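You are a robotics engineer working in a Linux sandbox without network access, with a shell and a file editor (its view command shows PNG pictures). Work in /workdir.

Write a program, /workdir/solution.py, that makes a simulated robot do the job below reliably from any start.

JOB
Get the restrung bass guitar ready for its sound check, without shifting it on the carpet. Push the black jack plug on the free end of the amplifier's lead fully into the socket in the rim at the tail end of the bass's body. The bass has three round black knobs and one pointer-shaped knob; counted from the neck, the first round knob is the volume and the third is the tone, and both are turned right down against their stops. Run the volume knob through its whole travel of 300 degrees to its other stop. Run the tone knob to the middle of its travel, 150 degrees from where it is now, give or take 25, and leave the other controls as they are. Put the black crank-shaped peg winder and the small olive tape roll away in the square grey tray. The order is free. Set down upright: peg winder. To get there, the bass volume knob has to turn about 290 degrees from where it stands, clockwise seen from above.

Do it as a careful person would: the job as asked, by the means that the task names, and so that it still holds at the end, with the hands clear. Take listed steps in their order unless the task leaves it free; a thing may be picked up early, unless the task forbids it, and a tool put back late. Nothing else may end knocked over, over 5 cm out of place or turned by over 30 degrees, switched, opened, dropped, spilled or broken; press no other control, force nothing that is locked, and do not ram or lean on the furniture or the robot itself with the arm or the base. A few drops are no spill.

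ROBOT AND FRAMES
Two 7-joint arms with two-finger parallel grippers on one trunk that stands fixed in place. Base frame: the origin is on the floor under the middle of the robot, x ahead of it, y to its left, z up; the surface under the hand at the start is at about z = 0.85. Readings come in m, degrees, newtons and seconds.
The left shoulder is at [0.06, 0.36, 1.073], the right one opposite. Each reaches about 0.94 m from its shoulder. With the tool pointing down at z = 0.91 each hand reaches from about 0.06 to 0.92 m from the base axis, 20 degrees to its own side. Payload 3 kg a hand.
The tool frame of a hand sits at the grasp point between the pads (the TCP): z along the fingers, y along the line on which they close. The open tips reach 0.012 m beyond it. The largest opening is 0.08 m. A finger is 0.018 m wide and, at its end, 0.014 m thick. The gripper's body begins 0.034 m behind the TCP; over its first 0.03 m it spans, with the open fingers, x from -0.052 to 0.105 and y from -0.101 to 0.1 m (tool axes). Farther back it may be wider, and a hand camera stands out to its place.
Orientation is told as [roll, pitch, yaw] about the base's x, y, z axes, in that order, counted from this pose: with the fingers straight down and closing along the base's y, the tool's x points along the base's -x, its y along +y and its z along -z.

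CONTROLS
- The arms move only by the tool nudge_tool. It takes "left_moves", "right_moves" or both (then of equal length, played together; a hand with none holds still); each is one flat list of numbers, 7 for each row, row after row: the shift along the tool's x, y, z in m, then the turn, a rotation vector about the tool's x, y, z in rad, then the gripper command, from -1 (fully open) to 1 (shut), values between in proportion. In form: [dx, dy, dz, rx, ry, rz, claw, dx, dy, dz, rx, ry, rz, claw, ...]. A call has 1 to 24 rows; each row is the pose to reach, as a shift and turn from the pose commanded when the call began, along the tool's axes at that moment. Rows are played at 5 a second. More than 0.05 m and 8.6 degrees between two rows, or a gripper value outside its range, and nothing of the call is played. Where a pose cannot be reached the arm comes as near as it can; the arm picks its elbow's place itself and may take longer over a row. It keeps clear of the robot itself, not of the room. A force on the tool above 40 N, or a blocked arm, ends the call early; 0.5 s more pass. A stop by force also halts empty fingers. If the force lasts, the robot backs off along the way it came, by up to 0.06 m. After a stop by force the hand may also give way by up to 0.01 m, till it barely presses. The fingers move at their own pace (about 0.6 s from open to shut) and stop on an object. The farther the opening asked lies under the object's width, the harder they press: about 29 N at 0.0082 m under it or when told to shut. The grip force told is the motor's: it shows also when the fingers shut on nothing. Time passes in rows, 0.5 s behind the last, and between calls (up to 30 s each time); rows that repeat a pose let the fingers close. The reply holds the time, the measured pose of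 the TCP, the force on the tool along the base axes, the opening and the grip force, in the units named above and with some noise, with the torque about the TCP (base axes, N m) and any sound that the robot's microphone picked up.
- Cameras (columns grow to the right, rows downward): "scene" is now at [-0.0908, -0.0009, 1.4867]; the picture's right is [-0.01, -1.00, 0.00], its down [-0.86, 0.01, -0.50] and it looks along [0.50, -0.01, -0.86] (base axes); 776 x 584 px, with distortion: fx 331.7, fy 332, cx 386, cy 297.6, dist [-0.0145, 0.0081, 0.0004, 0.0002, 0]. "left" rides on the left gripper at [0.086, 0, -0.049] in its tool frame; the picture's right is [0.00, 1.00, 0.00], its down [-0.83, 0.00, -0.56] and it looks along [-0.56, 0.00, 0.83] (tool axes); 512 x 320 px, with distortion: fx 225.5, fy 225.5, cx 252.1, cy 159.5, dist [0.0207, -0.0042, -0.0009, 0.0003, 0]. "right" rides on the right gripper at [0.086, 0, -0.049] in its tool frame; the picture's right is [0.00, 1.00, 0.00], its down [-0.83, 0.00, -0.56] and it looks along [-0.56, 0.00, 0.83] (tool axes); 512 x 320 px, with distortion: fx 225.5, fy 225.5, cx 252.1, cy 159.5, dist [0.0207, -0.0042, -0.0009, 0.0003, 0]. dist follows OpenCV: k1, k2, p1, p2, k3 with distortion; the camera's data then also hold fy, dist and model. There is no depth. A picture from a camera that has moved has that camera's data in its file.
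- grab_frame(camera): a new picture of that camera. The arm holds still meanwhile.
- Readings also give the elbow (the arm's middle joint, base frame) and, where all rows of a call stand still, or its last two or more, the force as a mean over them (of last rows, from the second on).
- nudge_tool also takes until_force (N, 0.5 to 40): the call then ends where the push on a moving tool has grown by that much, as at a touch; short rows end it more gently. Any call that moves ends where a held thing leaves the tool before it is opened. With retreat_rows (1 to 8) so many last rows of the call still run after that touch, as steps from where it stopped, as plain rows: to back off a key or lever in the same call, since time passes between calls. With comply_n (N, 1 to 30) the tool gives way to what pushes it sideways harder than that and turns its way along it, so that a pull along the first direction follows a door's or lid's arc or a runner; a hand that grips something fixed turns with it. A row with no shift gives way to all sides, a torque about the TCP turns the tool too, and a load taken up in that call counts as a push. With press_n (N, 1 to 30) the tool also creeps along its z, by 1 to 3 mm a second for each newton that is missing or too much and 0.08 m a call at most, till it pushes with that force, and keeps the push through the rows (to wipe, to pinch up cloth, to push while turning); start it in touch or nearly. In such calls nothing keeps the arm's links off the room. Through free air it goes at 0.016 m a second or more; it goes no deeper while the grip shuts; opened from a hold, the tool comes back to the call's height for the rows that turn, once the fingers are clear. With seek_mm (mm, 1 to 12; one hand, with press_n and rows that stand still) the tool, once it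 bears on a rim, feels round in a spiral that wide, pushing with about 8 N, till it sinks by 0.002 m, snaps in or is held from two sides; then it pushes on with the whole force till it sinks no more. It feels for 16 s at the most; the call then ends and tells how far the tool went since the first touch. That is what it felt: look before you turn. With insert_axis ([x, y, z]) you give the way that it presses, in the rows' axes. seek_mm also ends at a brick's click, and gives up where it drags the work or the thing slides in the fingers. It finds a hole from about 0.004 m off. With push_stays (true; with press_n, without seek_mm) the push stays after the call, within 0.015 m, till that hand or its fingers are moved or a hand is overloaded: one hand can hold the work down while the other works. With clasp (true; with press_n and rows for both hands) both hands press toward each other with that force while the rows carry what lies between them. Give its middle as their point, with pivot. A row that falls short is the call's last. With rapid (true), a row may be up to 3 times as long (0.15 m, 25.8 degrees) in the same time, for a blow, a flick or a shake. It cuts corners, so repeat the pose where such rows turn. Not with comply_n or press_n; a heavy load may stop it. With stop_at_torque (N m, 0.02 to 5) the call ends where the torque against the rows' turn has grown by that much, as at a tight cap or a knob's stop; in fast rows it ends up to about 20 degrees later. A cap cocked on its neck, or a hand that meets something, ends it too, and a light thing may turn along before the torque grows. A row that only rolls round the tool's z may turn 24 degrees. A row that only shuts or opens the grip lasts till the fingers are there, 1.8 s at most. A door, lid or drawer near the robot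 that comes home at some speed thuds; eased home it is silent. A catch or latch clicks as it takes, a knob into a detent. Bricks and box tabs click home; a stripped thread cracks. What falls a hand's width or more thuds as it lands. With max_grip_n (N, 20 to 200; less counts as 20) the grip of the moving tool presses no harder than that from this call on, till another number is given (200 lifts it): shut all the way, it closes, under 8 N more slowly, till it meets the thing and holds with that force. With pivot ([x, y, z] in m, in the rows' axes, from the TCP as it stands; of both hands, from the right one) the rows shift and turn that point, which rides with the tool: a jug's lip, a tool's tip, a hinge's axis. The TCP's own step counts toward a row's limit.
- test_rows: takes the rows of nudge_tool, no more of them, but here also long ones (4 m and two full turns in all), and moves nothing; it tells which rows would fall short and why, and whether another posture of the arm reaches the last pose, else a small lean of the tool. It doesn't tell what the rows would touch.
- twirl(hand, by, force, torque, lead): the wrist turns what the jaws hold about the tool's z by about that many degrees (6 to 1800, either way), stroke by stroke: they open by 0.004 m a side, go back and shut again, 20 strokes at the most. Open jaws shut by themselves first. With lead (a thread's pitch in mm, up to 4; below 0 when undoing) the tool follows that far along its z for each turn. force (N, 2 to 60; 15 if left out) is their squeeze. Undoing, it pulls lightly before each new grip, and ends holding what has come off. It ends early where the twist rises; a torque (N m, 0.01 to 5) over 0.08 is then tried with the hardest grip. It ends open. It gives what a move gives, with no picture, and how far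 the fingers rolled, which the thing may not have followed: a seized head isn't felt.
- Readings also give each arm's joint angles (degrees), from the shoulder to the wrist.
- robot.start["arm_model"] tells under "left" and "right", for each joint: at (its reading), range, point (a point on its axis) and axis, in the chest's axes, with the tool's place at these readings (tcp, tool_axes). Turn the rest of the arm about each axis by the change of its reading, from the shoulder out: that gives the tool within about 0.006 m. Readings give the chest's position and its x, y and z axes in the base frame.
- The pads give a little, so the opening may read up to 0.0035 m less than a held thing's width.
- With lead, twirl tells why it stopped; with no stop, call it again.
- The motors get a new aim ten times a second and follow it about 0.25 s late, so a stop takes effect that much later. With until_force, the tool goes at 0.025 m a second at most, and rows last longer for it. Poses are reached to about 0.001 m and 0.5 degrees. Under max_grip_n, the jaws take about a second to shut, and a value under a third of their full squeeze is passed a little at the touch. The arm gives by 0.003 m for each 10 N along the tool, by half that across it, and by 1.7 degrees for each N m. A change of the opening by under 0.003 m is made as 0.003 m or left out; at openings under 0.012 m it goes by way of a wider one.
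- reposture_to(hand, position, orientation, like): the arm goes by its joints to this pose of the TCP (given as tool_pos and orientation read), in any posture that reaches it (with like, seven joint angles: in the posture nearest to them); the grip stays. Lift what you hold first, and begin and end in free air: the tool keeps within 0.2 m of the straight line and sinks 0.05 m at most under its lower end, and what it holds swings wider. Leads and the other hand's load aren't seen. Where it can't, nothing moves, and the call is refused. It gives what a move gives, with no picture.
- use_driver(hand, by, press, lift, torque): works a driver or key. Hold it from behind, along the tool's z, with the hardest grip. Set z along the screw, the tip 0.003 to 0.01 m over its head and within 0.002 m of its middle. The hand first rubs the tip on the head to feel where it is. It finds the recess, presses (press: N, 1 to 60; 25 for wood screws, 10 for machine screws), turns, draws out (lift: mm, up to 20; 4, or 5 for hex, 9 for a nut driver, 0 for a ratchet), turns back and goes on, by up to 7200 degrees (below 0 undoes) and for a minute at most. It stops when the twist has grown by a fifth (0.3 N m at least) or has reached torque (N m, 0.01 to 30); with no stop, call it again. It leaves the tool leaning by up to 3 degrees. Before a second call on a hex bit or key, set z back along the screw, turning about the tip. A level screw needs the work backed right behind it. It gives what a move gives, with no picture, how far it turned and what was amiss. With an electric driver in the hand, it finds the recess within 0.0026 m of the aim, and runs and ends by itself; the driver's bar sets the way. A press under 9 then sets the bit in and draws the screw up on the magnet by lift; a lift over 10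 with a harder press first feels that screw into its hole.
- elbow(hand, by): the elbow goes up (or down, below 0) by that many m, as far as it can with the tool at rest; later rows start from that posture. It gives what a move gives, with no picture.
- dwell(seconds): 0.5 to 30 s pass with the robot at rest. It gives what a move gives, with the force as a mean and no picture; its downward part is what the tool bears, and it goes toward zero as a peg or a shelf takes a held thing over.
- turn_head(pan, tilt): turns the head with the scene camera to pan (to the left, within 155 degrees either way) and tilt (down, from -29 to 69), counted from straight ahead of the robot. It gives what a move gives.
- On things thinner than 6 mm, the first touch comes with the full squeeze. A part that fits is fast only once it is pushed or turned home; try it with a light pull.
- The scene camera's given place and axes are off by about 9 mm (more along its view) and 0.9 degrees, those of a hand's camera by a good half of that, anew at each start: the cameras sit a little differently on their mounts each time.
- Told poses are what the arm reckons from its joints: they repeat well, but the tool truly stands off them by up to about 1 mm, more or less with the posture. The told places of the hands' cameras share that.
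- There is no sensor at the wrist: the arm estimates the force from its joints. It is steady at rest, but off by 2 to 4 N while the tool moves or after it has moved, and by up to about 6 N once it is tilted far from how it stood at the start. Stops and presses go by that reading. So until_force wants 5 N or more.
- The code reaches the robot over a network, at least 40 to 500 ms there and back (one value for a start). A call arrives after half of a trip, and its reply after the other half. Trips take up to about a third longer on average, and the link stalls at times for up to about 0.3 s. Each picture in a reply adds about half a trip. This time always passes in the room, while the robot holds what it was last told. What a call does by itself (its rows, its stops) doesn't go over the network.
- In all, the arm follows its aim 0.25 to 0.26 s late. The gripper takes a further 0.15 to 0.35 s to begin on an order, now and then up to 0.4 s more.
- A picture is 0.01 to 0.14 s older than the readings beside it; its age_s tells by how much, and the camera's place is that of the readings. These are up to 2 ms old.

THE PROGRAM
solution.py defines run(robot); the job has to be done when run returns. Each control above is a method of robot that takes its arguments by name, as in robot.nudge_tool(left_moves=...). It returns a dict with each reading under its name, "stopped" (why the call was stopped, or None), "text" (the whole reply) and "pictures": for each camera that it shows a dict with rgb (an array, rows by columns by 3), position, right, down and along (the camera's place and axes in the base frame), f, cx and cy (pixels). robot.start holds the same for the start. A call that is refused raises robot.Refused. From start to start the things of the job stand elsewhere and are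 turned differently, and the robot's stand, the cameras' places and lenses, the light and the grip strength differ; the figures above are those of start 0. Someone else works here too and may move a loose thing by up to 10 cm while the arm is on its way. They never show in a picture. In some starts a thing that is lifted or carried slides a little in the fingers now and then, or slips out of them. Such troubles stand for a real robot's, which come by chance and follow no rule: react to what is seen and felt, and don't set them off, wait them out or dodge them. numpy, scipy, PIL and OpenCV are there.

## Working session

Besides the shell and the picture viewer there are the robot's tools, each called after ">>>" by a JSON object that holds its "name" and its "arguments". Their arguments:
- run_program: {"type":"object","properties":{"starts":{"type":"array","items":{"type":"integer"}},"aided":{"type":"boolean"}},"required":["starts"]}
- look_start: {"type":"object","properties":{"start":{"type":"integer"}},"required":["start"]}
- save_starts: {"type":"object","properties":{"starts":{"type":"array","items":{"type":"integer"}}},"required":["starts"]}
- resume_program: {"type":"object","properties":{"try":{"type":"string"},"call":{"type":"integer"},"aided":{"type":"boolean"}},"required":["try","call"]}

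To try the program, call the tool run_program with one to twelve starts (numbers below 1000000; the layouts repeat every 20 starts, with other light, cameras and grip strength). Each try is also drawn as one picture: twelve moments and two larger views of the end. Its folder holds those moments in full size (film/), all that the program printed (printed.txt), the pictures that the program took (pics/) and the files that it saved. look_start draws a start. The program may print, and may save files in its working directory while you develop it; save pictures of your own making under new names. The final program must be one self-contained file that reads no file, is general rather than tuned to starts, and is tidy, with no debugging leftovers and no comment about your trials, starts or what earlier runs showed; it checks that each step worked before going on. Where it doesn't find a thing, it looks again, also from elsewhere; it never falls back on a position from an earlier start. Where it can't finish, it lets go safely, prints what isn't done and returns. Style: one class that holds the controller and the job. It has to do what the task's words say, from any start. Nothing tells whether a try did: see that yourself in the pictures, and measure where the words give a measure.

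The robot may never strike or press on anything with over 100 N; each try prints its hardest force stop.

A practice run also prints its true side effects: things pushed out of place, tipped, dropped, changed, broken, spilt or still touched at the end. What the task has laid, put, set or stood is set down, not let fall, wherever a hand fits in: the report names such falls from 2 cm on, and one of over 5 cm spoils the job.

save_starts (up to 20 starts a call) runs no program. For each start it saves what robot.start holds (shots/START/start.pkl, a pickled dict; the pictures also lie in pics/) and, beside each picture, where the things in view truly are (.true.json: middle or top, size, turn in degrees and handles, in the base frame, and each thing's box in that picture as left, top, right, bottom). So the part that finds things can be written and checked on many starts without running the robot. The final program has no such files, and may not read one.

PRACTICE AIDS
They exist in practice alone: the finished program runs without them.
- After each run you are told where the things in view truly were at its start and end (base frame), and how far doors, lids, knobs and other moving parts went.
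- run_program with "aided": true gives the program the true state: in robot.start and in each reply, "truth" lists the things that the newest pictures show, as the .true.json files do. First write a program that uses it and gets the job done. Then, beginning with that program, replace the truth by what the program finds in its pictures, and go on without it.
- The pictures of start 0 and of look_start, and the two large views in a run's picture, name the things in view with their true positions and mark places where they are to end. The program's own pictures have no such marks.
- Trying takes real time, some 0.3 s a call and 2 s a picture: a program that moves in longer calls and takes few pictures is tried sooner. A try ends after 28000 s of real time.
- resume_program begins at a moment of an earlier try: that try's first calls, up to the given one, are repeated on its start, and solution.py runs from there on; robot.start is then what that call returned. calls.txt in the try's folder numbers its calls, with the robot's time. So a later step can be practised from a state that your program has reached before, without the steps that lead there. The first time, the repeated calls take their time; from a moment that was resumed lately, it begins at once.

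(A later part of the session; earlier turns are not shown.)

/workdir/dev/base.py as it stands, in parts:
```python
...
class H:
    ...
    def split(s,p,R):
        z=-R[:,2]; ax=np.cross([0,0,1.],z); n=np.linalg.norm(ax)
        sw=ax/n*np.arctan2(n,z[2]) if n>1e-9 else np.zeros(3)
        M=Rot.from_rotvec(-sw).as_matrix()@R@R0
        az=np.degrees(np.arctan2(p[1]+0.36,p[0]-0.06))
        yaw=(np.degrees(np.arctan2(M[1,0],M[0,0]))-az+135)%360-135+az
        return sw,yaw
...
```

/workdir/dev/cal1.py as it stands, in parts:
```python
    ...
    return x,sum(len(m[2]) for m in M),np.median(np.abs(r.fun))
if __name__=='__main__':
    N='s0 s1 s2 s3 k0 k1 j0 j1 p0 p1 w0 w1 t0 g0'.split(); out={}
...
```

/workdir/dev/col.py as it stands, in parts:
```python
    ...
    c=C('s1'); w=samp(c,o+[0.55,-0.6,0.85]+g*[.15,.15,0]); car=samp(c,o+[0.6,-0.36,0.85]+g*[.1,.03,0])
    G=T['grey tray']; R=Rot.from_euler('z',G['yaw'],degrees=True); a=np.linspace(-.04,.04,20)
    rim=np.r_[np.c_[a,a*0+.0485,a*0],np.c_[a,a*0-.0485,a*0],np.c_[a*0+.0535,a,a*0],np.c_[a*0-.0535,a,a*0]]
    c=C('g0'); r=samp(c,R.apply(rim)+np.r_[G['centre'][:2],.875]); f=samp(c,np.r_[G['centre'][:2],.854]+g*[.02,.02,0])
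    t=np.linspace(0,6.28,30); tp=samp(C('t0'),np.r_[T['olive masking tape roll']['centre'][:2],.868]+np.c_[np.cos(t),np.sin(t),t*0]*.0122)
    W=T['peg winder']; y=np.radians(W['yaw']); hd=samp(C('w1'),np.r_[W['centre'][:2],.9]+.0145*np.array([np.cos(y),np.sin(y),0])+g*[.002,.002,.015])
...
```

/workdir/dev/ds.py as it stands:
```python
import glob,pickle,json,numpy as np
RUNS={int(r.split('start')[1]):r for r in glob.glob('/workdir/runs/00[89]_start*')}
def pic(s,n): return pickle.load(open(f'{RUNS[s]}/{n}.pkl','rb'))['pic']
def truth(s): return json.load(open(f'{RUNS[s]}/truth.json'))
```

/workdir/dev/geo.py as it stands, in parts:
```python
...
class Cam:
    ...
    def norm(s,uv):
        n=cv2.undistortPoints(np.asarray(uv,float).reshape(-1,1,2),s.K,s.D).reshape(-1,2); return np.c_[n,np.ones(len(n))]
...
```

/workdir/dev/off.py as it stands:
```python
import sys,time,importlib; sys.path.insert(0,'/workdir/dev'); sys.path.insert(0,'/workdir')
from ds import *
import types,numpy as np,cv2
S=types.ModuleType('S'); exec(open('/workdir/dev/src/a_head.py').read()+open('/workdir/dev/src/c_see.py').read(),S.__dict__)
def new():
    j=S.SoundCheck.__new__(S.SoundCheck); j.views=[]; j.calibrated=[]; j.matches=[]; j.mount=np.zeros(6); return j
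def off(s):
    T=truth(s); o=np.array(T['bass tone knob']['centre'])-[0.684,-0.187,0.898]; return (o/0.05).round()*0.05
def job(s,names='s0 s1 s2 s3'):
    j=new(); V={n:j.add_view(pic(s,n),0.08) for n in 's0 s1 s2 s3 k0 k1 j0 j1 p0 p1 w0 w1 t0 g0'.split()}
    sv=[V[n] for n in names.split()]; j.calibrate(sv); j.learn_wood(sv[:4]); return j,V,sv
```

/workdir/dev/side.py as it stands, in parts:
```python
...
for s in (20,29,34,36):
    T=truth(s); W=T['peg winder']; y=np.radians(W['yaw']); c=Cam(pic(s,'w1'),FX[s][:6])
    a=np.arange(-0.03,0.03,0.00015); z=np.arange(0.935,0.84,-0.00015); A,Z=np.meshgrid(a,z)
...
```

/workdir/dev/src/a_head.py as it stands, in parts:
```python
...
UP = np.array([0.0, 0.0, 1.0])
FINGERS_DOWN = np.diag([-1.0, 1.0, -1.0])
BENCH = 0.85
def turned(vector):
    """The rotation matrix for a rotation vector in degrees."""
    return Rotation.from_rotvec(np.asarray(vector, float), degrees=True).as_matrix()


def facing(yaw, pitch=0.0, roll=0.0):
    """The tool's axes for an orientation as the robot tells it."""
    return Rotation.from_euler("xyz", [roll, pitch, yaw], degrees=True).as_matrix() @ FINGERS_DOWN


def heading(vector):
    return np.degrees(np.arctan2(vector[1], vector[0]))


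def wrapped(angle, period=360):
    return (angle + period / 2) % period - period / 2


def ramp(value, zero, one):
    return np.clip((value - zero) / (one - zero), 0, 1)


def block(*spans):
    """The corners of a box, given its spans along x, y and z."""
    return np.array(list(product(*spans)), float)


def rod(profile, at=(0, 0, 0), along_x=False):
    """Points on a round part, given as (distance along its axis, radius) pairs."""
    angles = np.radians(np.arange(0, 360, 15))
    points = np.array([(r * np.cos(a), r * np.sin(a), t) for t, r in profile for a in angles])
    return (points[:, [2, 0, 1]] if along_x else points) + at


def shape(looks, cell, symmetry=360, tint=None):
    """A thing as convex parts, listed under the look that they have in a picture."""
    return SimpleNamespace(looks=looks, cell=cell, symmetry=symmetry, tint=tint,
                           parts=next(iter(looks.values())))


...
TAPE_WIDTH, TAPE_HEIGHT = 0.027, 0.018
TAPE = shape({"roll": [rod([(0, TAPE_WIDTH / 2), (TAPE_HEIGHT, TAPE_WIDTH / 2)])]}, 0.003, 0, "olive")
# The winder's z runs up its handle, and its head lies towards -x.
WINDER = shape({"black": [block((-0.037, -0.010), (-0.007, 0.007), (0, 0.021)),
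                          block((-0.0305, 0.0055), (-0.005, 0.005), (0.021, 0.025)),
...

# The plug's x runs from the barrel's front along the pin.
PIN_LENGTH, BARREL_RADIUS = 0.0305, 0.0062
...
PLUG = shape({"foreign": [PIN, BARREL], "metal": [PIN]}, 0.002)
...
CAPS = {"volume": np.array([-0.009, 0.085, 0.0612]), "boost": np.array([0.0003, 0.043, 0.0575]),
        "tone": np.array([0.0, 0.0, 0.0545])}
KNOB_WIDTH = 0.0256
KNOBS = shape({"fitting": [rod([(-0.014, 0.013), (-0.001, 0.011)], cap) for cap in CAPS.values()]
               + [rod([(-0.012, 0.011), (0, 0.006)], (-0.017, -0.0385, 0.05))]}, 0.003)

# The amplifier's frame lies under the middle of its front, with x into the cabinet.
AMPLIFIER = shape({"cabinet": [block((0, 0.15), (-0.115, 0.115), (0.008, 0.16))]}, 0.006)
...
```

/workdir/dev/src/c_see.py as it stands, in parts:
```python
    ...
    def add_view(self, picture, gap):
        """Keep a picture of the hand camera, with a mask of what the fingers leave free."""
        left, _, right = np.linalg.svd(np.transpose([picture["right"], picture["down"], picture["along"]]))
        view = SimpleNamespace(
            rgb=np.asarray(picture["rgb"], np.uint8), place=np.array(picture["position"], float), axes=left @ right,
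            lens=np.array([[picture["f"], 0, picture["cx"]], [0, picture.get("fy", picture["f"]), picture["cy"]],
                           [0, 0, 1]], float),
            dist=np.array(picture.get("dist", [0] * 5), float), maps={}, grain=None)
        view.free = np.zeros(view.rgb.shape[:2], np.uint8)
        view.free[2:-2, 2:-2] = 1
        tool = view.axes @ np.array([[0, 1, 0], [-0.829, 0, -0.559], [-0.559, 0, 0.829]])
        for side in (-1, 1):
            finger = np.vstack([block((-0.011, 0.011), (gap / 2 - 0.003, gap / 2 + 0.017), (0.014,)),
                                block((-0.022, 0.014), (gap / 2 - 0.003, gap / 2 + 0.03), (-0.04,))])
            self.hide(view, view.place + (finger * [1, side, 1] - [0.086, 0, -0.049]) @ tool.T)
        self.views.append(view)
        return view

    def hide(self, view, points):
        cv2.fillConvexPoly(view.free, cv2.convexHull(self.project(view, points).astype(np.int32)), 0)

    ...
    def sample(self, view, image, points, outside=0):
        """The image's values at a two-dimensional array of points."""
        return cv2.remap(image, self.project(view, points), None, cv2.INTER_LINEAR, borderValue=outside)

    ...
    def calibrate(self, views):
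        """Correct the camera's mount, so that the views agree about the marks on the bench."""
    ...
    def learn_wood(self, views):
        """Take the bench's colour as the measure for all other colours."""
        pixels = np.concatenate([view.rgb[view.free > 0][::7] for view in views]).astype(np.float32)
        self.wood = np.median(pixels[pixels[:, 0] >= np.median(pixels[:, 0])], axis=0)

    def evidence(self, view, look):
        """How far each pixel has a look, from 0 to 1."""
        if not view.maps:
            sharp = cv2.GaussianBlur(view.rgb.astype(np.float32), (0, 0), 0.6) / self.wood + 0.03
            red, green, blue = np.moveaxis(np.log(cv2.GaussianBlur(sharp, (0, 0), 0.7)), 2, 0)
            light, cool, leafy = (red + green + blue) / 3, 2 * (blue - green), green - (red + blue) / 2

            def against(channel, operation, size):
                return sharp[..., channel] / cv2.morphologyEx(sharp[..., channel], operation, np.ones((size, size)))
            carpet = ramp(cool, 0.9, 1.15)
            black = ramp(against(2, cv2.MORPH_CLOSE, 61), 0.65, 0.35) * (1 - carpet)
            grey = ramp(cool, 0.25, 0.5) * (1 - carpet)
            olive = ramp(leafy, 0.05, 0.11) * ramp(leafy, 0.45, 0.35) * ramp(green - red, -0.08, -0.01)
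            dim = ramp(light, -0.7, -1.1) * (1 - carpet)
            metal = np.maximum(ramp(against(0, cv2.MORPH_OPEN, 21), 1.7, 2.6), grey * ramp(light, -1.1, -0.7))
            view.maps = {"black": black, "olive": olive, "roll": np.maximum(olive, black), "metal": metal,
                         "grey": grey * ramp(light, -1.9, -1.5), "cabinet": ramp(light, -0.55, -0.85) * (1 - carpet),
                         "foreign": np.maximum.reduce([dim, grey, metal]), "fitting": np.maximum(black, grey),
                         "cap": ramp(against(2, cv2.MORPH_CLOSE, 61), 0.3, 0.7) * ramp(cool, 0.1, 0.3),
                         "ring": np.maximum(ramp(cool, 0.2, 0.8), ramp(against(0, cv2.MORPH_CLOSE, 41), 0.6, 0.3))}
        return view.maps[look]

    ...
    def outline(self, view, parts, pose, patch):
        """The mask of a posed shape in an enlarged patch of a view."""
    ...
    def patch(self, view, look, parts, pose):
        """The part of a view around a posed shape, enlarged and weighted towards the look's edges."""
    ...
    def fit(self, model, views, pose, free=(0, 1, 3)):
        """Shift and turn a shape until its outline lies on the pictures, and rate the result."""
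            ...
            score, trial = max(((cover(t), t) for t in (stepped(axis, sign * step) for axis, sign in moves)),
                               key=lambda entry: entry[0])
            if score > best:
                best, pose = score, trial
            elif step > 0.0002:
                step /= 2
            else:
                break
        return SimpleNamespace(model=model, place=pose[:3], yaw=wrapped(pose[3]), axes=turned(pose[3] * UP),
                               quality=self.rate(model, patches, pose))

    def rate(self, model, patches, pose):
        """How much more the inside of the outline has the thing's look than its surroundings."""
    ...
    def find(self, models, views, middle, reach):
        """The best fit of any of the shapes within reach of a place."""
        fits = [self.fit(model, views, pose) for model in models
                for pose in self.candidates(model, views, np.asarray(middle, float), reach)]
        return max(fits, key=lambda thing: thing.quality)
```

View /tmp/m.png

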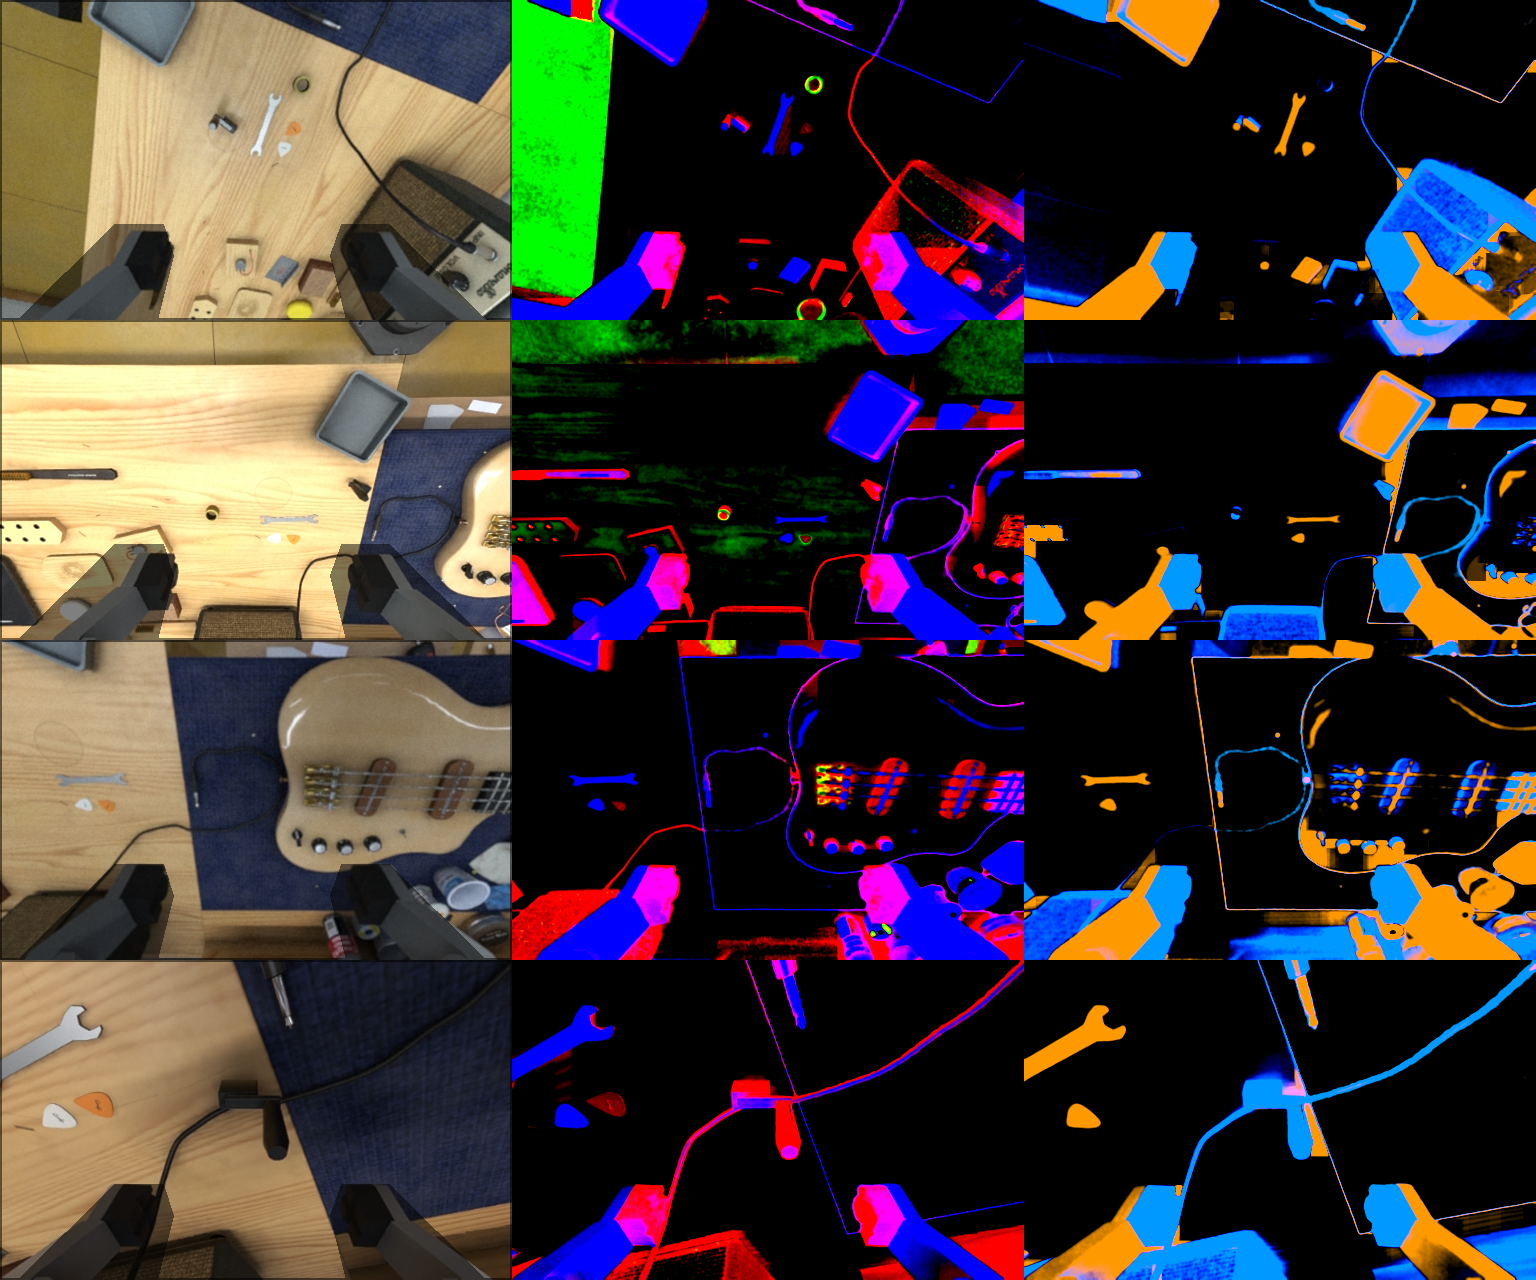

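```bash
cd /workdir/dev; python3 - <<'E'
p='src/c_see.py'; s=open(p).read()
s=s.replace('''            metal = np.maximum(ramp(against(0, cv2.MORPH_OPEN, 21), 1.7, 2.6), grey * ramp(light, -1.1, -0.7))
''','''            on_carpet = ramp(cv2.GaussianBlur(carpet, (0, 0), 8), 0.3, 0.5)
            metal = np.maximum(ramp(against(0, cv2.MORPH_OPEN, 21), 1.7, 2.6) * on_carpet, grey * ramp(light, -1.1, -0.7))
            glint = cv2.morphologyEx(grey, cv2.MORPH_TOPHAT, np.ones((25, 25))) * cv2.dilate(black, np.ones((7, 7)))
''').replace('''"black": black,''','''"black": np.maximum(black, glint),''').replace("gap / 2 - 0.003, gap / 2 + 0.017","gap / 2 - 0.005, gap / 2 + 0.018").replace("gap / 2 - 0.003, gap / 2 + 0.03)","gap / 2 - 0.005, gap / 2 + 0.027)")
open(p,'w').write(s)
E
cat > t2.py <<'E'
from off import *
from multiprocessing import Pool
cv2.setNumThreads(1)
def one(s):
    t=time.time(); j,V,sv=job(s); T=truth(s); o=off(s); out='%d cal %.1fs'%(s,time.time()-t)
    def rep(n,th,p,y=None,per=360):
        return ' | %s %s %s q%.2f'%(n,((th.place-p)[:2]*1000).round().astype(int).tolist(),'' if y is None else '%.0f'%S.wrapped(th.yaw-y,per),th.quality)
    W=T['peg winder']; y=np.radians(W['yaw']); wp=np.array(W['centre'])+0.015*np.array([np.cos(y),np.sin(y),0])
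    mid=[0.58,-0.62,0.85]; t=time.time()
    out+=rep('W',j.find([S.WINDER],sv,mid,0.36),wp,W['yaw'])
    out+=rep('T',j.find([S.TAPE],sv,mid,0.36),np.array(T['olive masking tape roll']['centre']))
    out+=rep('G',j.find([S.TRAY],sv,mid,0.36),np.array(T['grey tray']['centre']),T['grey tray']['yaw'],180)
    out+=rep('K',j.find([S.KNOBS],sv,[0.62,-0.15,0.85],0.25),o+[0.684,-0.1865,0],0)
    out+=rep('P',j.find([S.PLUG],sv,[0.62,-0.38,0.85],0.22),o+[0.5992,-0.3992,0],0)
    out+=rep('A',j.find([S.AMPLIFIER],sv,[0.8,-0.62,0.85],0.25),o+[0.828,-0.66,0],0)
    return out+' %.1fs'%(time.time()-t)
if __name__=='__main__':
    for r in Pool(2).imap(one,sorted(RUNS)): print(r,flush=True)
E
OMP_NUM_THREADS=1 python3 t2.py
```

```text
20 cal 0.7s | W [1, 1] -0 q0.79 | T [1, 2]  q0.76 | G [0, 2] 0 q0.90 | K [1, 1] 0 q0.84 | P [0, 0] -0 q0.84 | A [112, -32] 88 q0.67 2.0s
21 cal 0.7s | W [-1, 1] 2 q0.76 | T [-1, 1]  q0.77 | G [-2, 2] -2 q0.86 | K [-1, 1] 0 q0.82 | P [-1, 0] 0 q0.85 | A [-2, 5] -1 q0.67 2.1s
22 cal 0.7s | W [2, -1] -1 q0.88 | T [2, 0]  q0.78 | G [2, -2] -0 q0.91 | K [2, -2] 1 q0.84 | P [0, -2] -0 q0.79 | A [117, 112] -93 q0.62 2.1s
23 cal 0.6s | W [-1, -1] -0 q0.81 | T [-1, -1]  q0.85 | G [-2, -2] 0 q0.96 | K [0, -1] 0 q0.84 | P [-2, -3] 0 q0.81 | A [-2, 2] -0 q0.66 2.2s
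24 cal 0.6s | W [1, -1] 3 q0.80 | T [1, 0]  q0.74 | G [0, 0] -0 q0.97 | K [2, -1] 1 q0.82 | P [1, -2] -0 q0.79 | A [-3, 4] -1 q0.67 2.1s
25 cal 0.6s | W [2, 1] 2 q0.77 | T [2, 2]  q0.74 | G [3, 0] -0 q0.92 | K [3, 2] 0 q0.82 | P [2, 0] 0 q0.81 | A [116, 119] -91 q0.73 2.2s
26 cal 0.6s | W [-132, 151] -150 q0.85 | T [0, -1]  q0.85 | G [0, -3] -0 q0.94 | K [1, -2] 0 q0.84 | P [-1, -3] 0 q0.78 | A [107, -36] 87 q0.71 2.1s
27 cal 0.7s | W [-1, -2] 1 q0.82 | T [-1, 0]  q0.84 | G [1, -3] 0 q0.95 | K [-1, -2] 0 q0.85 | P [-2, -3] -0 q0.77 | A [147, -1] 179 q0.63 2.0s
28 cal 0.6s | W [-1, 3] 4 q0.81 | T [0, 2]  q0.77 | G [0, 0] 0 q0.93 | K [-1, 2] 0 q0.85 | P [-1, 1] 0 q0.78 | A [106, -35] 86 q0.58 2.2s
29 cal 0.6s | W [-1, -1] -0 q0.81 | T [-1, 0]  q0.75 | G [-1, -2] 0 q0.92 | K [-1, -1] 1 q0.84 | P [-1, -2] -0 q0.81 | A [109, -35] 88 q0.63 2.1s
30 cal 0.6s | W [-2, 0] -1 q0.69 | T [-3, 1]  q0.77 | G [-1, -1] 0 q0.95 | K [-2, -1] 0 q0.79 | P [-2, -2] 1 q0.83 | A [-4, -1] 1 q0.65 1.9s
31 cal 0.7s | W [2, 2] -2 q0.77 | T [1, 2]  q0.82 | G [0, 0] 0 q0.98 | K [1, 0] 0 q0.83 | P [1, 0] 0 q0.85 | A [121, 109] -96 q0.60 2.2s
32 cal 0.6s | W [0, -1] -3 q0.79 | T [0, 0]  q0.67 | G [-1, -1] 1 q0.91 | K [-1, -3] 0 q0.80 | P [-1, -3] -1 q0.81 | A [-2, -1] 1 q0.81 2.0s
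33 cal 0.6s | W [0, 1] 1 q0.80 | T [0, 0]  q0.82 | G [-2, -1] 1 q0.89 | K [1, 0] 0 q0.84 | P [0, -1] 0 q0.80 | A [113, -32] 90 q0.69 2.0s
34 cal 0.7s | W [1, 3] 0 q0.85 | T [1, 3]  q0.81 | G [0, 3] -1 q0.88 | K [0, 3] 0 q0.82 | P [0, 1] -0 q0.80 | A [0, 26] -12 q0.68 2.0s
35 cal 0.7s | W [-2, 1] 1 q0.81 | T [-2, 1]  q0.79 | G [-3, 0] -0 q0.91 | K [-2, 0] 1 q0.79 | P [-3, 0] -0 q0.82 | A [0, 3] 3 q0.74 2.2s
36 cal 0.7s | W [2, 0] -1 q0.82 | T [1, 1]  q0.67 | G [2, 0] 0 q0.94 | K [2, 0] 0 q0.84 | P [0, -1] -0 q0.79 | A [108, -35] 87 q0.71 2.3s
37 cal 0.6s | W [-2, 1] -2 q0.84 | T [-1, 0]  q0.86 | G [0, -1] 0 q0.94 | K [-1, 1] 0 q0.85 | P [-3, -1] 0 q0.84 | A [-4, 3] 0 q0.57 2.1s
38 cal 0.7s | W [0, -2] 1 q0.87 | T [0, -3]  q0.88 | G [1, -4] 0 q0.95 | K [1, -3] 0 q0.84 | P [-1, -3] 0 q0.80 | A [116, 111] -93 q0.59 2.2s
39 cal 0.6s | W [0, -2] -1 q0.81 | T [-1, -1]  q0.66 | G [-1, -2] -0 q0.91 | K [0, -2] 0 q0.83 | P [-1, -3] 0 q0.81 | A [110, -36] 89 q0.76 2.0s
```

```bash
cd /workdir/dev; cat > t3.py <<'E'
from off import *
from multiprocessing import Pool
cv2.setNumThreads(1)
from scipy.spatial.transform import Rotation as Rot
CAP=S.shape({"cap":[S.rod([(0,0.008),(-0.0002,0.008)])@S.turned([4.6,0,0]).T]},0.001,0)
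RING=S.shape({"ring":[S.rod([(0,0.0078),(0.0002,0.0078)],along_x=True)@S.turned([0,-3.3,0]).T]},0.002,360)
def one(s):
    j,V,sv=job(s); T=truth(s); o=off(s); out='%d'%s
    j.calibrate([V[n] for n in 'w0 w1 t0 g0 k0 k1 p0 p1'.split()]); R=[]
    def rep(n,th,p,y=None,per=360,k=2):
        R.extend(((th.place-p)[:k]*1000).tolist()+([] if y is None else [S.wrapped(th.yaw-y,per)])+[th.quality])
    W=T['peg winder']; y=np.radians(W['yaw']); wp=np.array(W['centre'])+0.015*np.array([np.cos(y),np.sin(y),0]); wp[2]=0.85
    rep('W',j.find([S.WINDER],[V['w1']],wp+[.02,.02,0],0.12),wp,W['yaw'])
    p=np.r_[T['olive masking tape roll']['centre'][:2],0.85]; rep('T',j.find([S.TAPE],[V['t0']],p,0.12),p)
    p=np.r_[T['grey tray']['centre'][:2],0.85]; rep('G',j.find([S.TRAY],[V['g0']],p,0.12),p,T['grey tray']['yaw'],180)
    for n in ('volume','tone'):
        p=o+[0.684,-0.1865,0.85]+S.CAPS[n]; rep(n,j.fit(CAP,[V['k0'],V['k1']],np.r_[p+[.002,-.002,0],0],(0,1,2)),p,k=3)
    p=o+[0.7194,-0.242,0.868]; rep('J',j.fit(RING,[V['j0'],V['j1']],np.r_[p+[.003,-.002,0],127.4],(0,1)),p)
    p=o+[0.5992,-0.3992,0.85]; rep('P',j.find([S.PLUG],[V['p0'],V['p1']],p,0.05),p,0)
    return R
if __name__=='__main__':
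    R=np.array(Pool(2).map(one,sorted(RUNS))); np.set_printoptions(precision=2,suppress=True,linewidth=200)
    names='Wx Wy Wa Wq Tx Ty Tq Gx Gy Ga Gq vx vy vz vq tx ty tz tq Jx Jy Jq Px Py Pa Pq'.split()
    for n,c in zip(names,R.T): print(n,'mean %.2f sd %.2f min %.2f max %.2f'%(c.mean(),c.std(),c.min(),c.max()))
E
OMP_NUM_THREADS=1 python3 t3.py
```

```text
Wx mean 0.25 sd 1.28 min -2.11 max 1.76
Wy mean 0.09 sd 2.05 min -2.74 max 6.39
Wa mean 1.67 sd 55.09 min -100.00 max 105.00
Wq mean 0.85 sd 0.06 min 0.73 max 0.94
Tx mean -0.45 sd 1.26 min -3.19 max 1.31
Ty mean 0.17 sd 1.37 min -1.88 max 2.44
Tq mean 0.92 sd 0.02 min 0.88 max 0.95
Gx mean -0.11 sd 2.04 min -3.00 max 7.12
Gy mean 0.05 sd 2.82 min -6.75 max 7.50
Ga mean 4.35 sd 34.55 min -90.00 max 89.89
Gq mean 0.94 sd 0.05 min 0.79 max 1.00
vx mean -0.56 sd 1.18 min -2.75 max 1.00
vy mean -0.76 sd 1.39 min -3.00 max 2.00
vz mean 0.29 sd 0.42 min -0.50 max 1.00
vq mean 0.84 sd 0.02 min 0.80 max 0.87
tx mean -0.31 sd 1.13 min -2.37 max 1.25
ty mean -1.68 sd 1.35 min -3.63 max 1.25
tz mean 0.74 sd 0.48 min -0.25 max 1.75
tq mean 0.80 sd 0.03 min 0.73 max 0.85
Jx mean -0.64 sd 1.21 min -2.87 max 1.25
Jy mean -1.16 sd 1.39 min -3.38 max 1.88
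Jq mean 0.91 sd 0.02 min 0.87 max 0.94
Px mean -1.11 sd 1.38 min -3.13 max 0.88
Py mean -1.35 sd 1.39 min -3.56 max 1.44
Pa mean -0.34 sd 0.25 min -0.84 max 0.00
Pq mean 0.86 sd 0.03 min 0.80 max 0.90
```

```bash
cd /workdir/dev; cat >> t3.py <<'E'
    c=lambda n:R[:,names.index(n)]
    for s,r in zip(sorted(RUNS),np.c_[[c(n) for n in 'Wx Tx Gx vx tx Jx Px Wy Ty Gy vy ty Jy Py Wa Wq Ga Gq'.split()]].T): print(s,r.round(1))
E
OMP_NUM_THREADS=1 python3 t3.py | tail -20
```

```text
20 [1.2 0.  0.  0.2 0.8 0.8 0.1 1.3 2.3 0.  1.  0.3 1.  0.9 4.7 0.9 0.1 1. ]
21 [-1.1 -1.5 -0.  -1.9 -1.5 -1.6 -3.   1.   1.3  1.5  0.5 -0.5 -0.9 -0.  -2.3  0.9 -0.5  0.9]
22 [ 1.7  1.1  2.2  1.   1.1  1.2  0.7 -2.6 -0.8 -0.4 -1.8 -2.3 -3.4 -2.3  0.3  0.7  1.5  0.9]
23 [-0.4 -0.8 -0.6 -1.1 -1.  -1.4 -1.6 -0.8 -1.1  0.2 -1.9 -2.5 -1.6 -2.5  4.3  0.8 -0.2  1. ]
24 [ 1.   0.9  7.1  0.2  0.5  0.   0.1 -0.9 -0.7 -3.7 -2.  -2.4 -1.5 -1.9  5.7  0.8 89.9  0.9]
25 [ 1.8  1.3 -3.   1.   1.   0.6  0.9  0.8  1.7  7.5  0.9  0.   0.4  0.2  4.7  0.9 89.8  1. ]
26 [  0.9   0.4   0.    1.    1.2   0.8  -0.1  -1.7  -1.3   0.   -2.3  -3.4  -2.8  -2.8 104.3   0.9  -0.4   1. ]
27 [-0.9 -0.6 -0.2 -1.  -0.9 -1.8 -2.5 -2.2 -1.9 -0.  -2.8 -3.3 -2.5 -3.   5.   0.9 -0.6  1. ]
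28 [ -1.1  -1.1  -0.2  -1.8  -1.4  -1.9  -2.8   1.3   2.1   1.5   1.   -0.3  -0.1   0.2 103.    0.8   0.3   0.9]
29 [  1.7  -1.3  -1.5  -1.5  -1.2  -1.5  -1.3   6.4  -0.4  -2.8  -1.   -2.5  -1.4  -2.  -95.7   0.7   0.1   0.9]
30 [-1.5 -2.4 -1.5 -2.1 -1.9 -2.5 -3.1 -0.2  0.6 -1.1 -1.1 -2.1 -1.  -1.7  3.3  0.8  0.4  1. ]
31 [ 1.7  0.9 -0.4  0.8  0.9  0.5  0.2  1.3  1.3  1.9  0.4 -0.6  0.4 -0.2  5.3  0.9  0.   1. ]
32 [ -1.2  -0.9  -2.2  -1.6  -1.2  -1.6  -2.   -1.2  -0.9  -0.   -2.1  -3.   -2.6  -2.5 105.    0.9  -0.4   1. ]
33 [ 1.1  0.4  0.6  0.6  0.8  0.4  0.4  0.3  0.6  3.  -0.3 -1.1 -0.5 -1.1 -3.3  0.9 -0.5  0.9]
34 [ 0.1  0.9 -1.5 -0.4 -0.1 -1.  -0.   2.6  2.4  2.3  2.   1.3  1.9  1.4 -4.7  0.8 -0.5  0.8]
35 [ -2.1  -2.4  -0.8  -2.8  -2.4  -2.9  -3.    0.8   1.3  -6.7   0.1  -1.   -0.4  -0.4 -94.    0.9 -90.    0.9]
36 [ 1.3  0.2  0.2  0.5  0.8  0.8 -0.6 -0.   0.4  0.4 -0.8 -2.3 -1.9 -1.5 -4.3  0.9 -1.6  1. ]
37 [-1.3 -3.2 -1.7 -1.9 -1.6 -1.2 -2.8  0.5 -0.2  1.5 -0.5 -1.3 -0.9 -1.3 -4.   0.9 -0.2  1. ]
38 [   1.6    0.     1.5    0.1    0.4    0.2   -0.1   -2.7   -1.9   -0.9   -3.    -3.6   -3.4   -3.6 -100.     0.9    0.2    1. ]
39 [ 0.7 -0.9 -0.4 -0.8 -0.4 -0.8 -1.8 -2.1 -1.3 -3.  -1.8 -3.1 -2.  -2.9 -4.   0.9 -0.3  0.9]
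```

```bash
cd /workdir/dev; cat > t4.py <<'E'
from off import *
from itertools import product
import sys
cv2.setNumThreads(1)
which=sys.argv[1]
def W(p):
    return S.shape({"black":[S.block((p[0],p[1]),(-p[2],p[2]),(0,p[3])),S.block((p[4],p[5]),(-p[6],p[6]),(p[7],p[8])),S.rod([(p[8],p[9]),(p[10],p[11]),(0.074,p[12])])]},0.003)
def G(p):
    return S.shape({"grey":[np.vstack([S.rod([(p[0],p[1]-0.001),(0.025,p[1])],(*(np.array(p[2:4])-p[1])*side,0)) for side in product((-1,1),repeat=2)])]},0.006,180)
mk,p,names={'W':(W,[-.037,-.010,.007,.021,-.0305,.0055,.005,.021,.025,.0045,.064,.0063,.0045],['w0','w1']),'G':(G,[0.01,0.007,0.055,0.05],['g0','s0','s1'])}[which]
p=np.array(p); D=[]
for s in range(20,40,1):
    if s in (28,29,39) and which=='W': continue
    j,V,sv=job(s); j.calibrate([V[n] for n in 'w0 w1 t0 g0'.split()]); T=truth(s)
    if which=='W':
        t=T['peg winder']; y=np.radians(t['yaw']); q=np.r_[np.array(t['centre'][:2])+0.015*np.array([np.cos(y),np.sin(y)]),0.85,t['yaw']]
    else: t=T['grey tray']; q=np.r_[t['centre'][:2],0.85,t['yaw']]
    D.append([j,[V[n] for n in names],q])
for it in range(3):
    m=mk(p); P=[]
    for d in D:
        th=d[0].fit(m,d[1],d[2],(0,1)); d[2]=np.r_[th.place,d[2][3]]
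        P+=[(d[0],v,d[2],d[0].patch(v,list(m.looks)[0],m.parts,d[2])) for v in d[1]]
    P=[x for x in P if x[3] is not None]
    for x in P: x[3].w2=(x[3].value-0.5)*x[3].free/x[3].zoom**2
    f=lambda p:sum(float(np.vdot(j.outline(v,mk(p).parts,q,pt),pt.w2)) for j,v,q,pt in P)
    b=f(p)
    for st in (0.001,0.0003):
        for k in range(len(p)):
            for sg in (1,-1):
                while True:
                    q=p.copy(); q[k]+=sg*st; c=f(q)
                    if c>b: b,p=c,q
                    else: break
    print(round(b),(p*1000).round(1).tolist(),flush=True)
E
(OMP_NUM_THREADS=1 python3 t4.py W & OMP_NUM_THREADS=1 python3 t4.py G; wait)
```

```text
26632 [-36.3, -9.3, 6.3, 19.7, -9.2, 5.8, 4.0, 20.6, 24.3, 5.2, 66.0, 6.6, 4.5]
26873 [-36.0, -9.0, 6.3, 19.4, -9.5, 6.1, 4.0, 20.6, 24.3, 4.9, 65.0, 6.6, 4.5]
26899 [-36.0, -9.0, 6.3, 19.4, -10.5, 6.1, 4.0, 20.6, 24.3, 4.9, 64.7, 6.6, 4.5]
298131 [14.2, 7.0, 56.0, 51.0]
303495 [14.2, 7.0, 56.3, 51.3]
304259 [15.2, 9.0, 56.6, 51.6]
```

```bash
cd /workdir/dev; python3 - <<'E'
p='src/a_head.py'; s=open(p).read()
a=s.index('WINDER = shape'); b=s.index('# The plug')
s=s[:a]+'''HANDLE_WIDTH, HANDLE_GRIP = 0.0126, 0.06
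WINDER = shape({"black": [block((-0.036, -0.009), (-0.0065, 0.0065), (0, 0.02)),
                          block((-0.03, 0.006), (-0.0042, 0.0042), (0.02, 0.0245)),
                          rod([(0.0245, 0.0048), (0.065, 0.0065), (0.074, 0.0045)])]}, 0.003)

TRAY_HALF, TRAY_HEIGHT, TRAY_FLOOR, TRAY_WALL = np.array([0.055, 0.05]), 0.025, 0.004, 0.006
TRAY = shape({"grey": [np.vstack([rod([(0.014, 0.007), (TRAY_HEIGHT, 0.008)], (*(TRAY_HALF - 0.007) * side, 0))
                                  for side in product((-1, 1), repeat=2)])]}, 0.006, 180)

'''+s[b:]
a=s.index('# The amplifier'); 
s=s[:a]+'''CAP = shape({"cap": [rod([(-0.0002, 0.008), (0, 0.008)])]}, 0.001, 0)
SOCKET = shape({"ring": [rod([(0, 0.0078), (0.0002, 0.0078)], along_x=True)]}, 0.002)
SOCKET_PLACE, SOCKET_YAW, SOCKET_RISE = np.array([0.035, -0.055, 0.018]), 127.4, 3.3
BARE_TOP = np.array([-0.18, 0.075, 0.0475])

# The amplifier's frame lies under the middle of its front, with x into the cabinet.
AMPLIFIER = shape({"cabinet": [block((0, 0.15), (-0.115, 0.115), (0.008, 0.16))],
                   "grille": [block((0, 0.012), (-0.1, 0.1), (0.02, 0.16))]}, 0.006)
HANGING_LEAD = np.array([(0, 0.084, 0.203), (-0.04, 0.084, 0.203), (-0.068, 0.085, 0.186), (-0.083, 0.088, 0.152),
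                         (-0.1, 0.103, 0.09), (-0.118, 0.12, 0.03), (-0.138, 0.14, 0.003)])

# The hand in its tool frame, as boxes on the side of +y; the fingers are given from their pads.
PALM = np.array([[(-0.026, -1, -0.1), (0.026, 0.102, -0.034)], [(-0.054, -1, -0.1), (0.106, 0.02, -0.044)],
                 [(-0.055, -1, -0.3), (0.055, 0.055, -0.1)]])
FINGER = np.array([[(-0.009, 0, -0.012), (0.009, 0.015, 0.012)], [(-0.011, 0, -0.034), (0.011, 0.026, -0.012)]])
SHOULDER = {"left": np.array([0.06, 0.36, 1.073]), "right": np.array([0.06, -0.36, 1.073])}
OPEN = 0.08

CRUISE = BENCH + 0.11
CARRY = 0.035
GOOD_FIT = 0.5
SURVEY = [((0.40, -0.66, 1.16), (0, 10)), ((0.52, -0.66, 1.12), (0, -22)), ((0.55, -0.50, 1.16), (-70, 10)),
          ((0.52, -0.20, 1.15), (0, 10)), ((0.55, -0.45, 1.15), (90, 15))]
FARTHER_SURVEY = [((0.45, -0.85, 1.12), (-30, 0)), ((0.50, -0.60, 1.10), (140, 10)), ((0.55, -0.40, 1.10), (20, -10)),
                  ((0.55, -0.02, 1.15), (40, 0))]


class SoundCheck:
    """The controller and the job."""

    def __init__(self, robot):
        self.robot = robot
        self.state = dict(robot.start)
        self.opening = {"left": OPEN, "right": OPEN}
        self.mount = np.zeros(6)
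        self.wood = None
        self.calibrated, self.matches = [], []
        self.things = {}
        self.held = None

'''
open(p,'w').write(s)
p='src/c_see.py'; s=open(p).read()
s=s.replace('''        self.views.append(view)
''','')
s=s.replace('''"cabinet": ramp(light, -0.55, -0.85) * (1 - carpet),''','''"cabinet": cabinet,
                         "grille": cabinet * ramp(cool, 0.3, 0.1),''').replace('''            on_carpet =''','''            cabinet = ramp(light, -0.55, -0.85) * (1 - carpet)
            on_carpet =''')
s=s.replace('''        return SimpleNamespace(model=model, place=pose[:3], yaw=wrapped(pose[3]), axes=turned(pose[3] * UP),
                               quality=self.rate(model, patches, pose))
''','''        return SimpleNamespace(model=model, place=pose[:3], yaw=wrapped(pose[3]), axes=turned(pose[3] * UP),
                               quality=self.rate(model, patches, pose), cover=best)
''').replace('''        return max(fits, key=lambda thing: thing.quality)''','''        return max(fits, key=lambda thing: max(thing.cover, 0) * max(thing.quality, 0) ** 2)''')
open(p,'w').write(s)
E
cat > src/b_move.py <<'E'
    # Moving

    def pose(self, hand="right"):
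        roll, pitch, yaw = self.state[f"{hand}_orientation"]
        return np.array(self.state[f"{hand}_tool_pos"], float), facing(yaw, pitch, roll)

    def nudge(self, steps, hand="right", **options):
        """Play rows of shifts and turns (in radians) along the tool's axes; true if nothing stopped them."""
        claw = 1 - 2 * self.opening[hand] / OPEN
        rows = [float(value) for step in steps for value in (*step, claw)]
        self.state.update(self.robot.nudge_tool(**{f"{hand}_moves": rows}, **options))
        return not self.state["stopped"]

    def grip(self, opening, hand="right", **options):
        self.opening[hand] = opening
        self.nudge(np.zeros((1, 6)), hand, **options)

    def gripping(self, width):
        return -0.005 < self.state["right_finger_gap"] - width < 0.003

    @staticmethod
    def relative(poses, origin):
        place, axes = origin
        return [[*(p - place) @ axes, *Rotation.from_matrix(axes.T @ a).as_rotvec()] for p, a in poses]

    @staticmethod
    def lean_and_yaw(place, axes, hand="right"):
        """Split the tool's axes into a lean and a yaw, counted the way round that the wrist can go."""
        normal = np.cross(UP, -axes[:, 2])
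        lean = normal * np.degrees(np.arctan2(np.linalg.norm(normal), -axes[2, 2])) / (np.linalg.norm(normal) + 1e-12)
        middle = heading(place - SHOULDER[hand]) + 45
        return lean, middle + wrapped(heading((turned(-lean) @ axes @ FINGERS_DOWN)[:, 0]) - middle)

    def route(self, stops, step, hand="right"):
        """Evenly spaced poses along straight lines from stop to stop."""
        poses = []
        for (p0, a0), (p1, a1) in zip(stops, stops[1:]):
            (lean0, yaw0), (lean1, yaw1) = self.lean_and_yaw(p0, a0, hand), self.lean_and_yaw(p1, a1, hand)
            turn = np.linalg.norm(lean1 - lean0) + abs(yaw1 - yaw0)
            count = max(1, int(np.ceil(max(np.linalg.norm(p1 - p0) / step, turn / 7.5))))
            poses += [(p0 + t * (p1 - p0), turned(lean0 + t * (lean1 - lean0)) @ facing(yaw0 + t * (yaw1 - yaw0)))
                      for t in np.arange(1, count + 1) / count]
        return poses

    def go(self, *stops, hand="right", step=0.04, **options):
        """Move through the stops in straight lines; true if the tool got to the last one."""
        origin = self.pose(hand)
        poses = self.route([origin, *stops], step, hand)
        for first in range(0, len(poses), 22):
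            batch = poses[first:first + 22]
            if not self.nudge(self.relative(batch, origin), hand, **options):
                break
            origin = batch[-1]
        return np.linalg.norm(self.pose(hand)[0] - stops[-1][0]) < 0.004

    def rise(self, height, hand="right", **options):
        place, axes = self.pose(hand)
        return place[2] > height - 0.002 or self.go((np.array([*place[:2], height]), axes), hand=hand, **options)

    def in_reach(self, *stops):
        origin = self.pose()
        poses = self.route([origin, *stops], 0.04)
        rows = [float(value) for row in self.relative(poses[::-(len(poses) // 20 + 1)][::-1], origin)
                for value in (*row, -1)]
        return "fall short" not in self.robot.test_rows(right_moves=rows)["text"]

    # Keeping clear

    @staticmethod
    def lattice(low, high, step):
        """Points on the faces of a box."""
        points = block(*(np.linspace(a, b, int((b - a) / step) + 2) for a, b in zip(low, high)))
        return points[(np.isclose(points, low) | np.isclose(points, high)).any(1)]

    def obstacles(self, without=()):
        """Points on the things that the hand has to keep off."""
        clouds = [np.array([[9.0, 9.0, 9.0]])]
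        for name, thing in self.things.items():
            if name == self.held or name in without or name == "plug":
                continue
            if name == "amplifier":
                points = np.vstack([self.lattice((0, -0.115, 0), (0.04, 0.115, 0.28), 0.025),
                                    self.lattice((-0.02, -0.09, 0.19), (0, 0.09, 0.215), 0.025),
                                    *map(np.linspace, HANGING_LEAD, HANGING_LEAD[1:], [6] * 6)])
            elif name == "bass":
                points = self.lattice((-0.27, -0.07, 0.04), (0.05, -0.04, 0.055), 0.02)
            elif name == "tray":
                points = self.lattice((*TRAY_WALL / 2 - TRAY_HALF, 0), (*TRAY_HALF - TRAY_WALL / 2, TRAY_HEIGHT), 0.01)
                points = points[(points[:, 2] > 0.01) & (abs(points[:, :2]) > TRAY_HALF - TRAY_WALL).any(1)]
            else:
                parts = [part[::len(part) // 24 + 1] for part in thing.model.parts]
                points = np.vstack(parts + [(part + part[::-1]) / 2 for part in parts])
            clouds.append(points @ thing.axes.T + thing.place)
        return np.vstack(clouds)

    def hazard(self, poses, opening, obstacles):
        """A cost for each pose of the right hand, from how near it is to things and to the arm's limits."""
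        places, axes = (np.array(column) for column in zip(*poses))
        room = np.full(len(places), 1.0)
        near = obstacles[np.linalg.norm(obstacles[:, :2] - places[:, :2].mean(0), axis=1)
                         < np.ptp(places[:, :2], axis=0).max() + 0.3]
        local = ((near - places[:, None]) @ axes).astype(np.float32)
        local[..., 1] = abs(local[..., 1])
        for low, high in [*PALM, *FINGER + [0, opening / 2, 0]]:
            outside = np.maximum(low - local, local - high)
            distance = np.linalg.norm(np.maximum(outside, 0), axis=2) + np.minimum(outside.max(2), 0)
            room = np.minimum(room, distance.min(1, initial=1))
        corners = np.vstack([block((low[0], high[0]), (-high[1], high[1]), (high[2],)) for low, high in PALM])
        height = (places[:, 2:] + axes[:, 2] @ corners.T).min(1) - BENCH

        wrist = places - 0.21 * axes[:, :, 2] - SHOULDER["right"]
        along = (wrist * axes[:, :, 2]).sum(1)
        stretch = np.hypot(along, np.sqrt((wrist ** 2).sum(1) - along ** 2) - 0.088)
        out = places - SHOULDER["right"]
        twist = abs(wrapped(np.degrees(np.arctan2(-axes[:, 0, 1], axes[:, 1, 1]) - np.arctan2(out[:, 1], out[:, 0])) - 45))
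        return (10 * (np.maximum(0.02 - room, 0) / 0.02) ** 2 + 2 * ramp(height, 0.03, 0.008) + (twist / 140) ** 4
                + 3 * ramp(stretch, 0.68, 0.71) + 2 * ramp(stretch, 0.24, 0.205)
                + 100 * ((height < 0.006) | (stretch > 0.71) | (stretch < 0.2) | (twist > 150)))

    def travel(self, place, axes):
        """Take the right hand to a pose by the least hazardous of a few ways; a load keeps its height."""
        if not self.held:
            self.rise(CRUISE)
        start, obstacles = self.pose(), self.obstacles()
        level = np.array([*place[:2], max(place[2], 0 if self.held else CRUISE)])
        ways = [[(level, axes)]]
        shifts = [(-0.06, 0, 0), (-0.12, 0, 0), (0, 0.07, 0), (0, -0.07, 0), (0.06, 0, 0)]
        for shift in shifts + ([] if self.held else [(0, 0, 0.05), (-0.1, 0, 0.05)]):
            leave, arrive = (start[0] + shift, start[1]), (level + shift, axes)
            ways += [[leave, (level, axes)], [arrive, (level, axes)], [leave, arrive, (level, axes)]]
        opening = self.state["right_finger_gap"]
        way = min(ways, key=lambda stops: 0.4 * len(stops)
                  + self.hazard(self.route([start, *stops], 0.025), opening, obstacles).max())
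        return self.go(*way, *([(place, axes)] if level[2] > place[2] else []), step=0.025 if self.held else 0.04)

E
cat > src/d_job.py <<'E'
    # Looking about

    def snap(self):
        picture = self.robot.grab_frame(camera="right")["pictures"]["right"]
        return self.add_view(picture, self.state["right_finger_gap"])

    def look_from(self, place, axes):
        self.opening["right"] = OPEN
        self.travel(np.array(place, float), axes)
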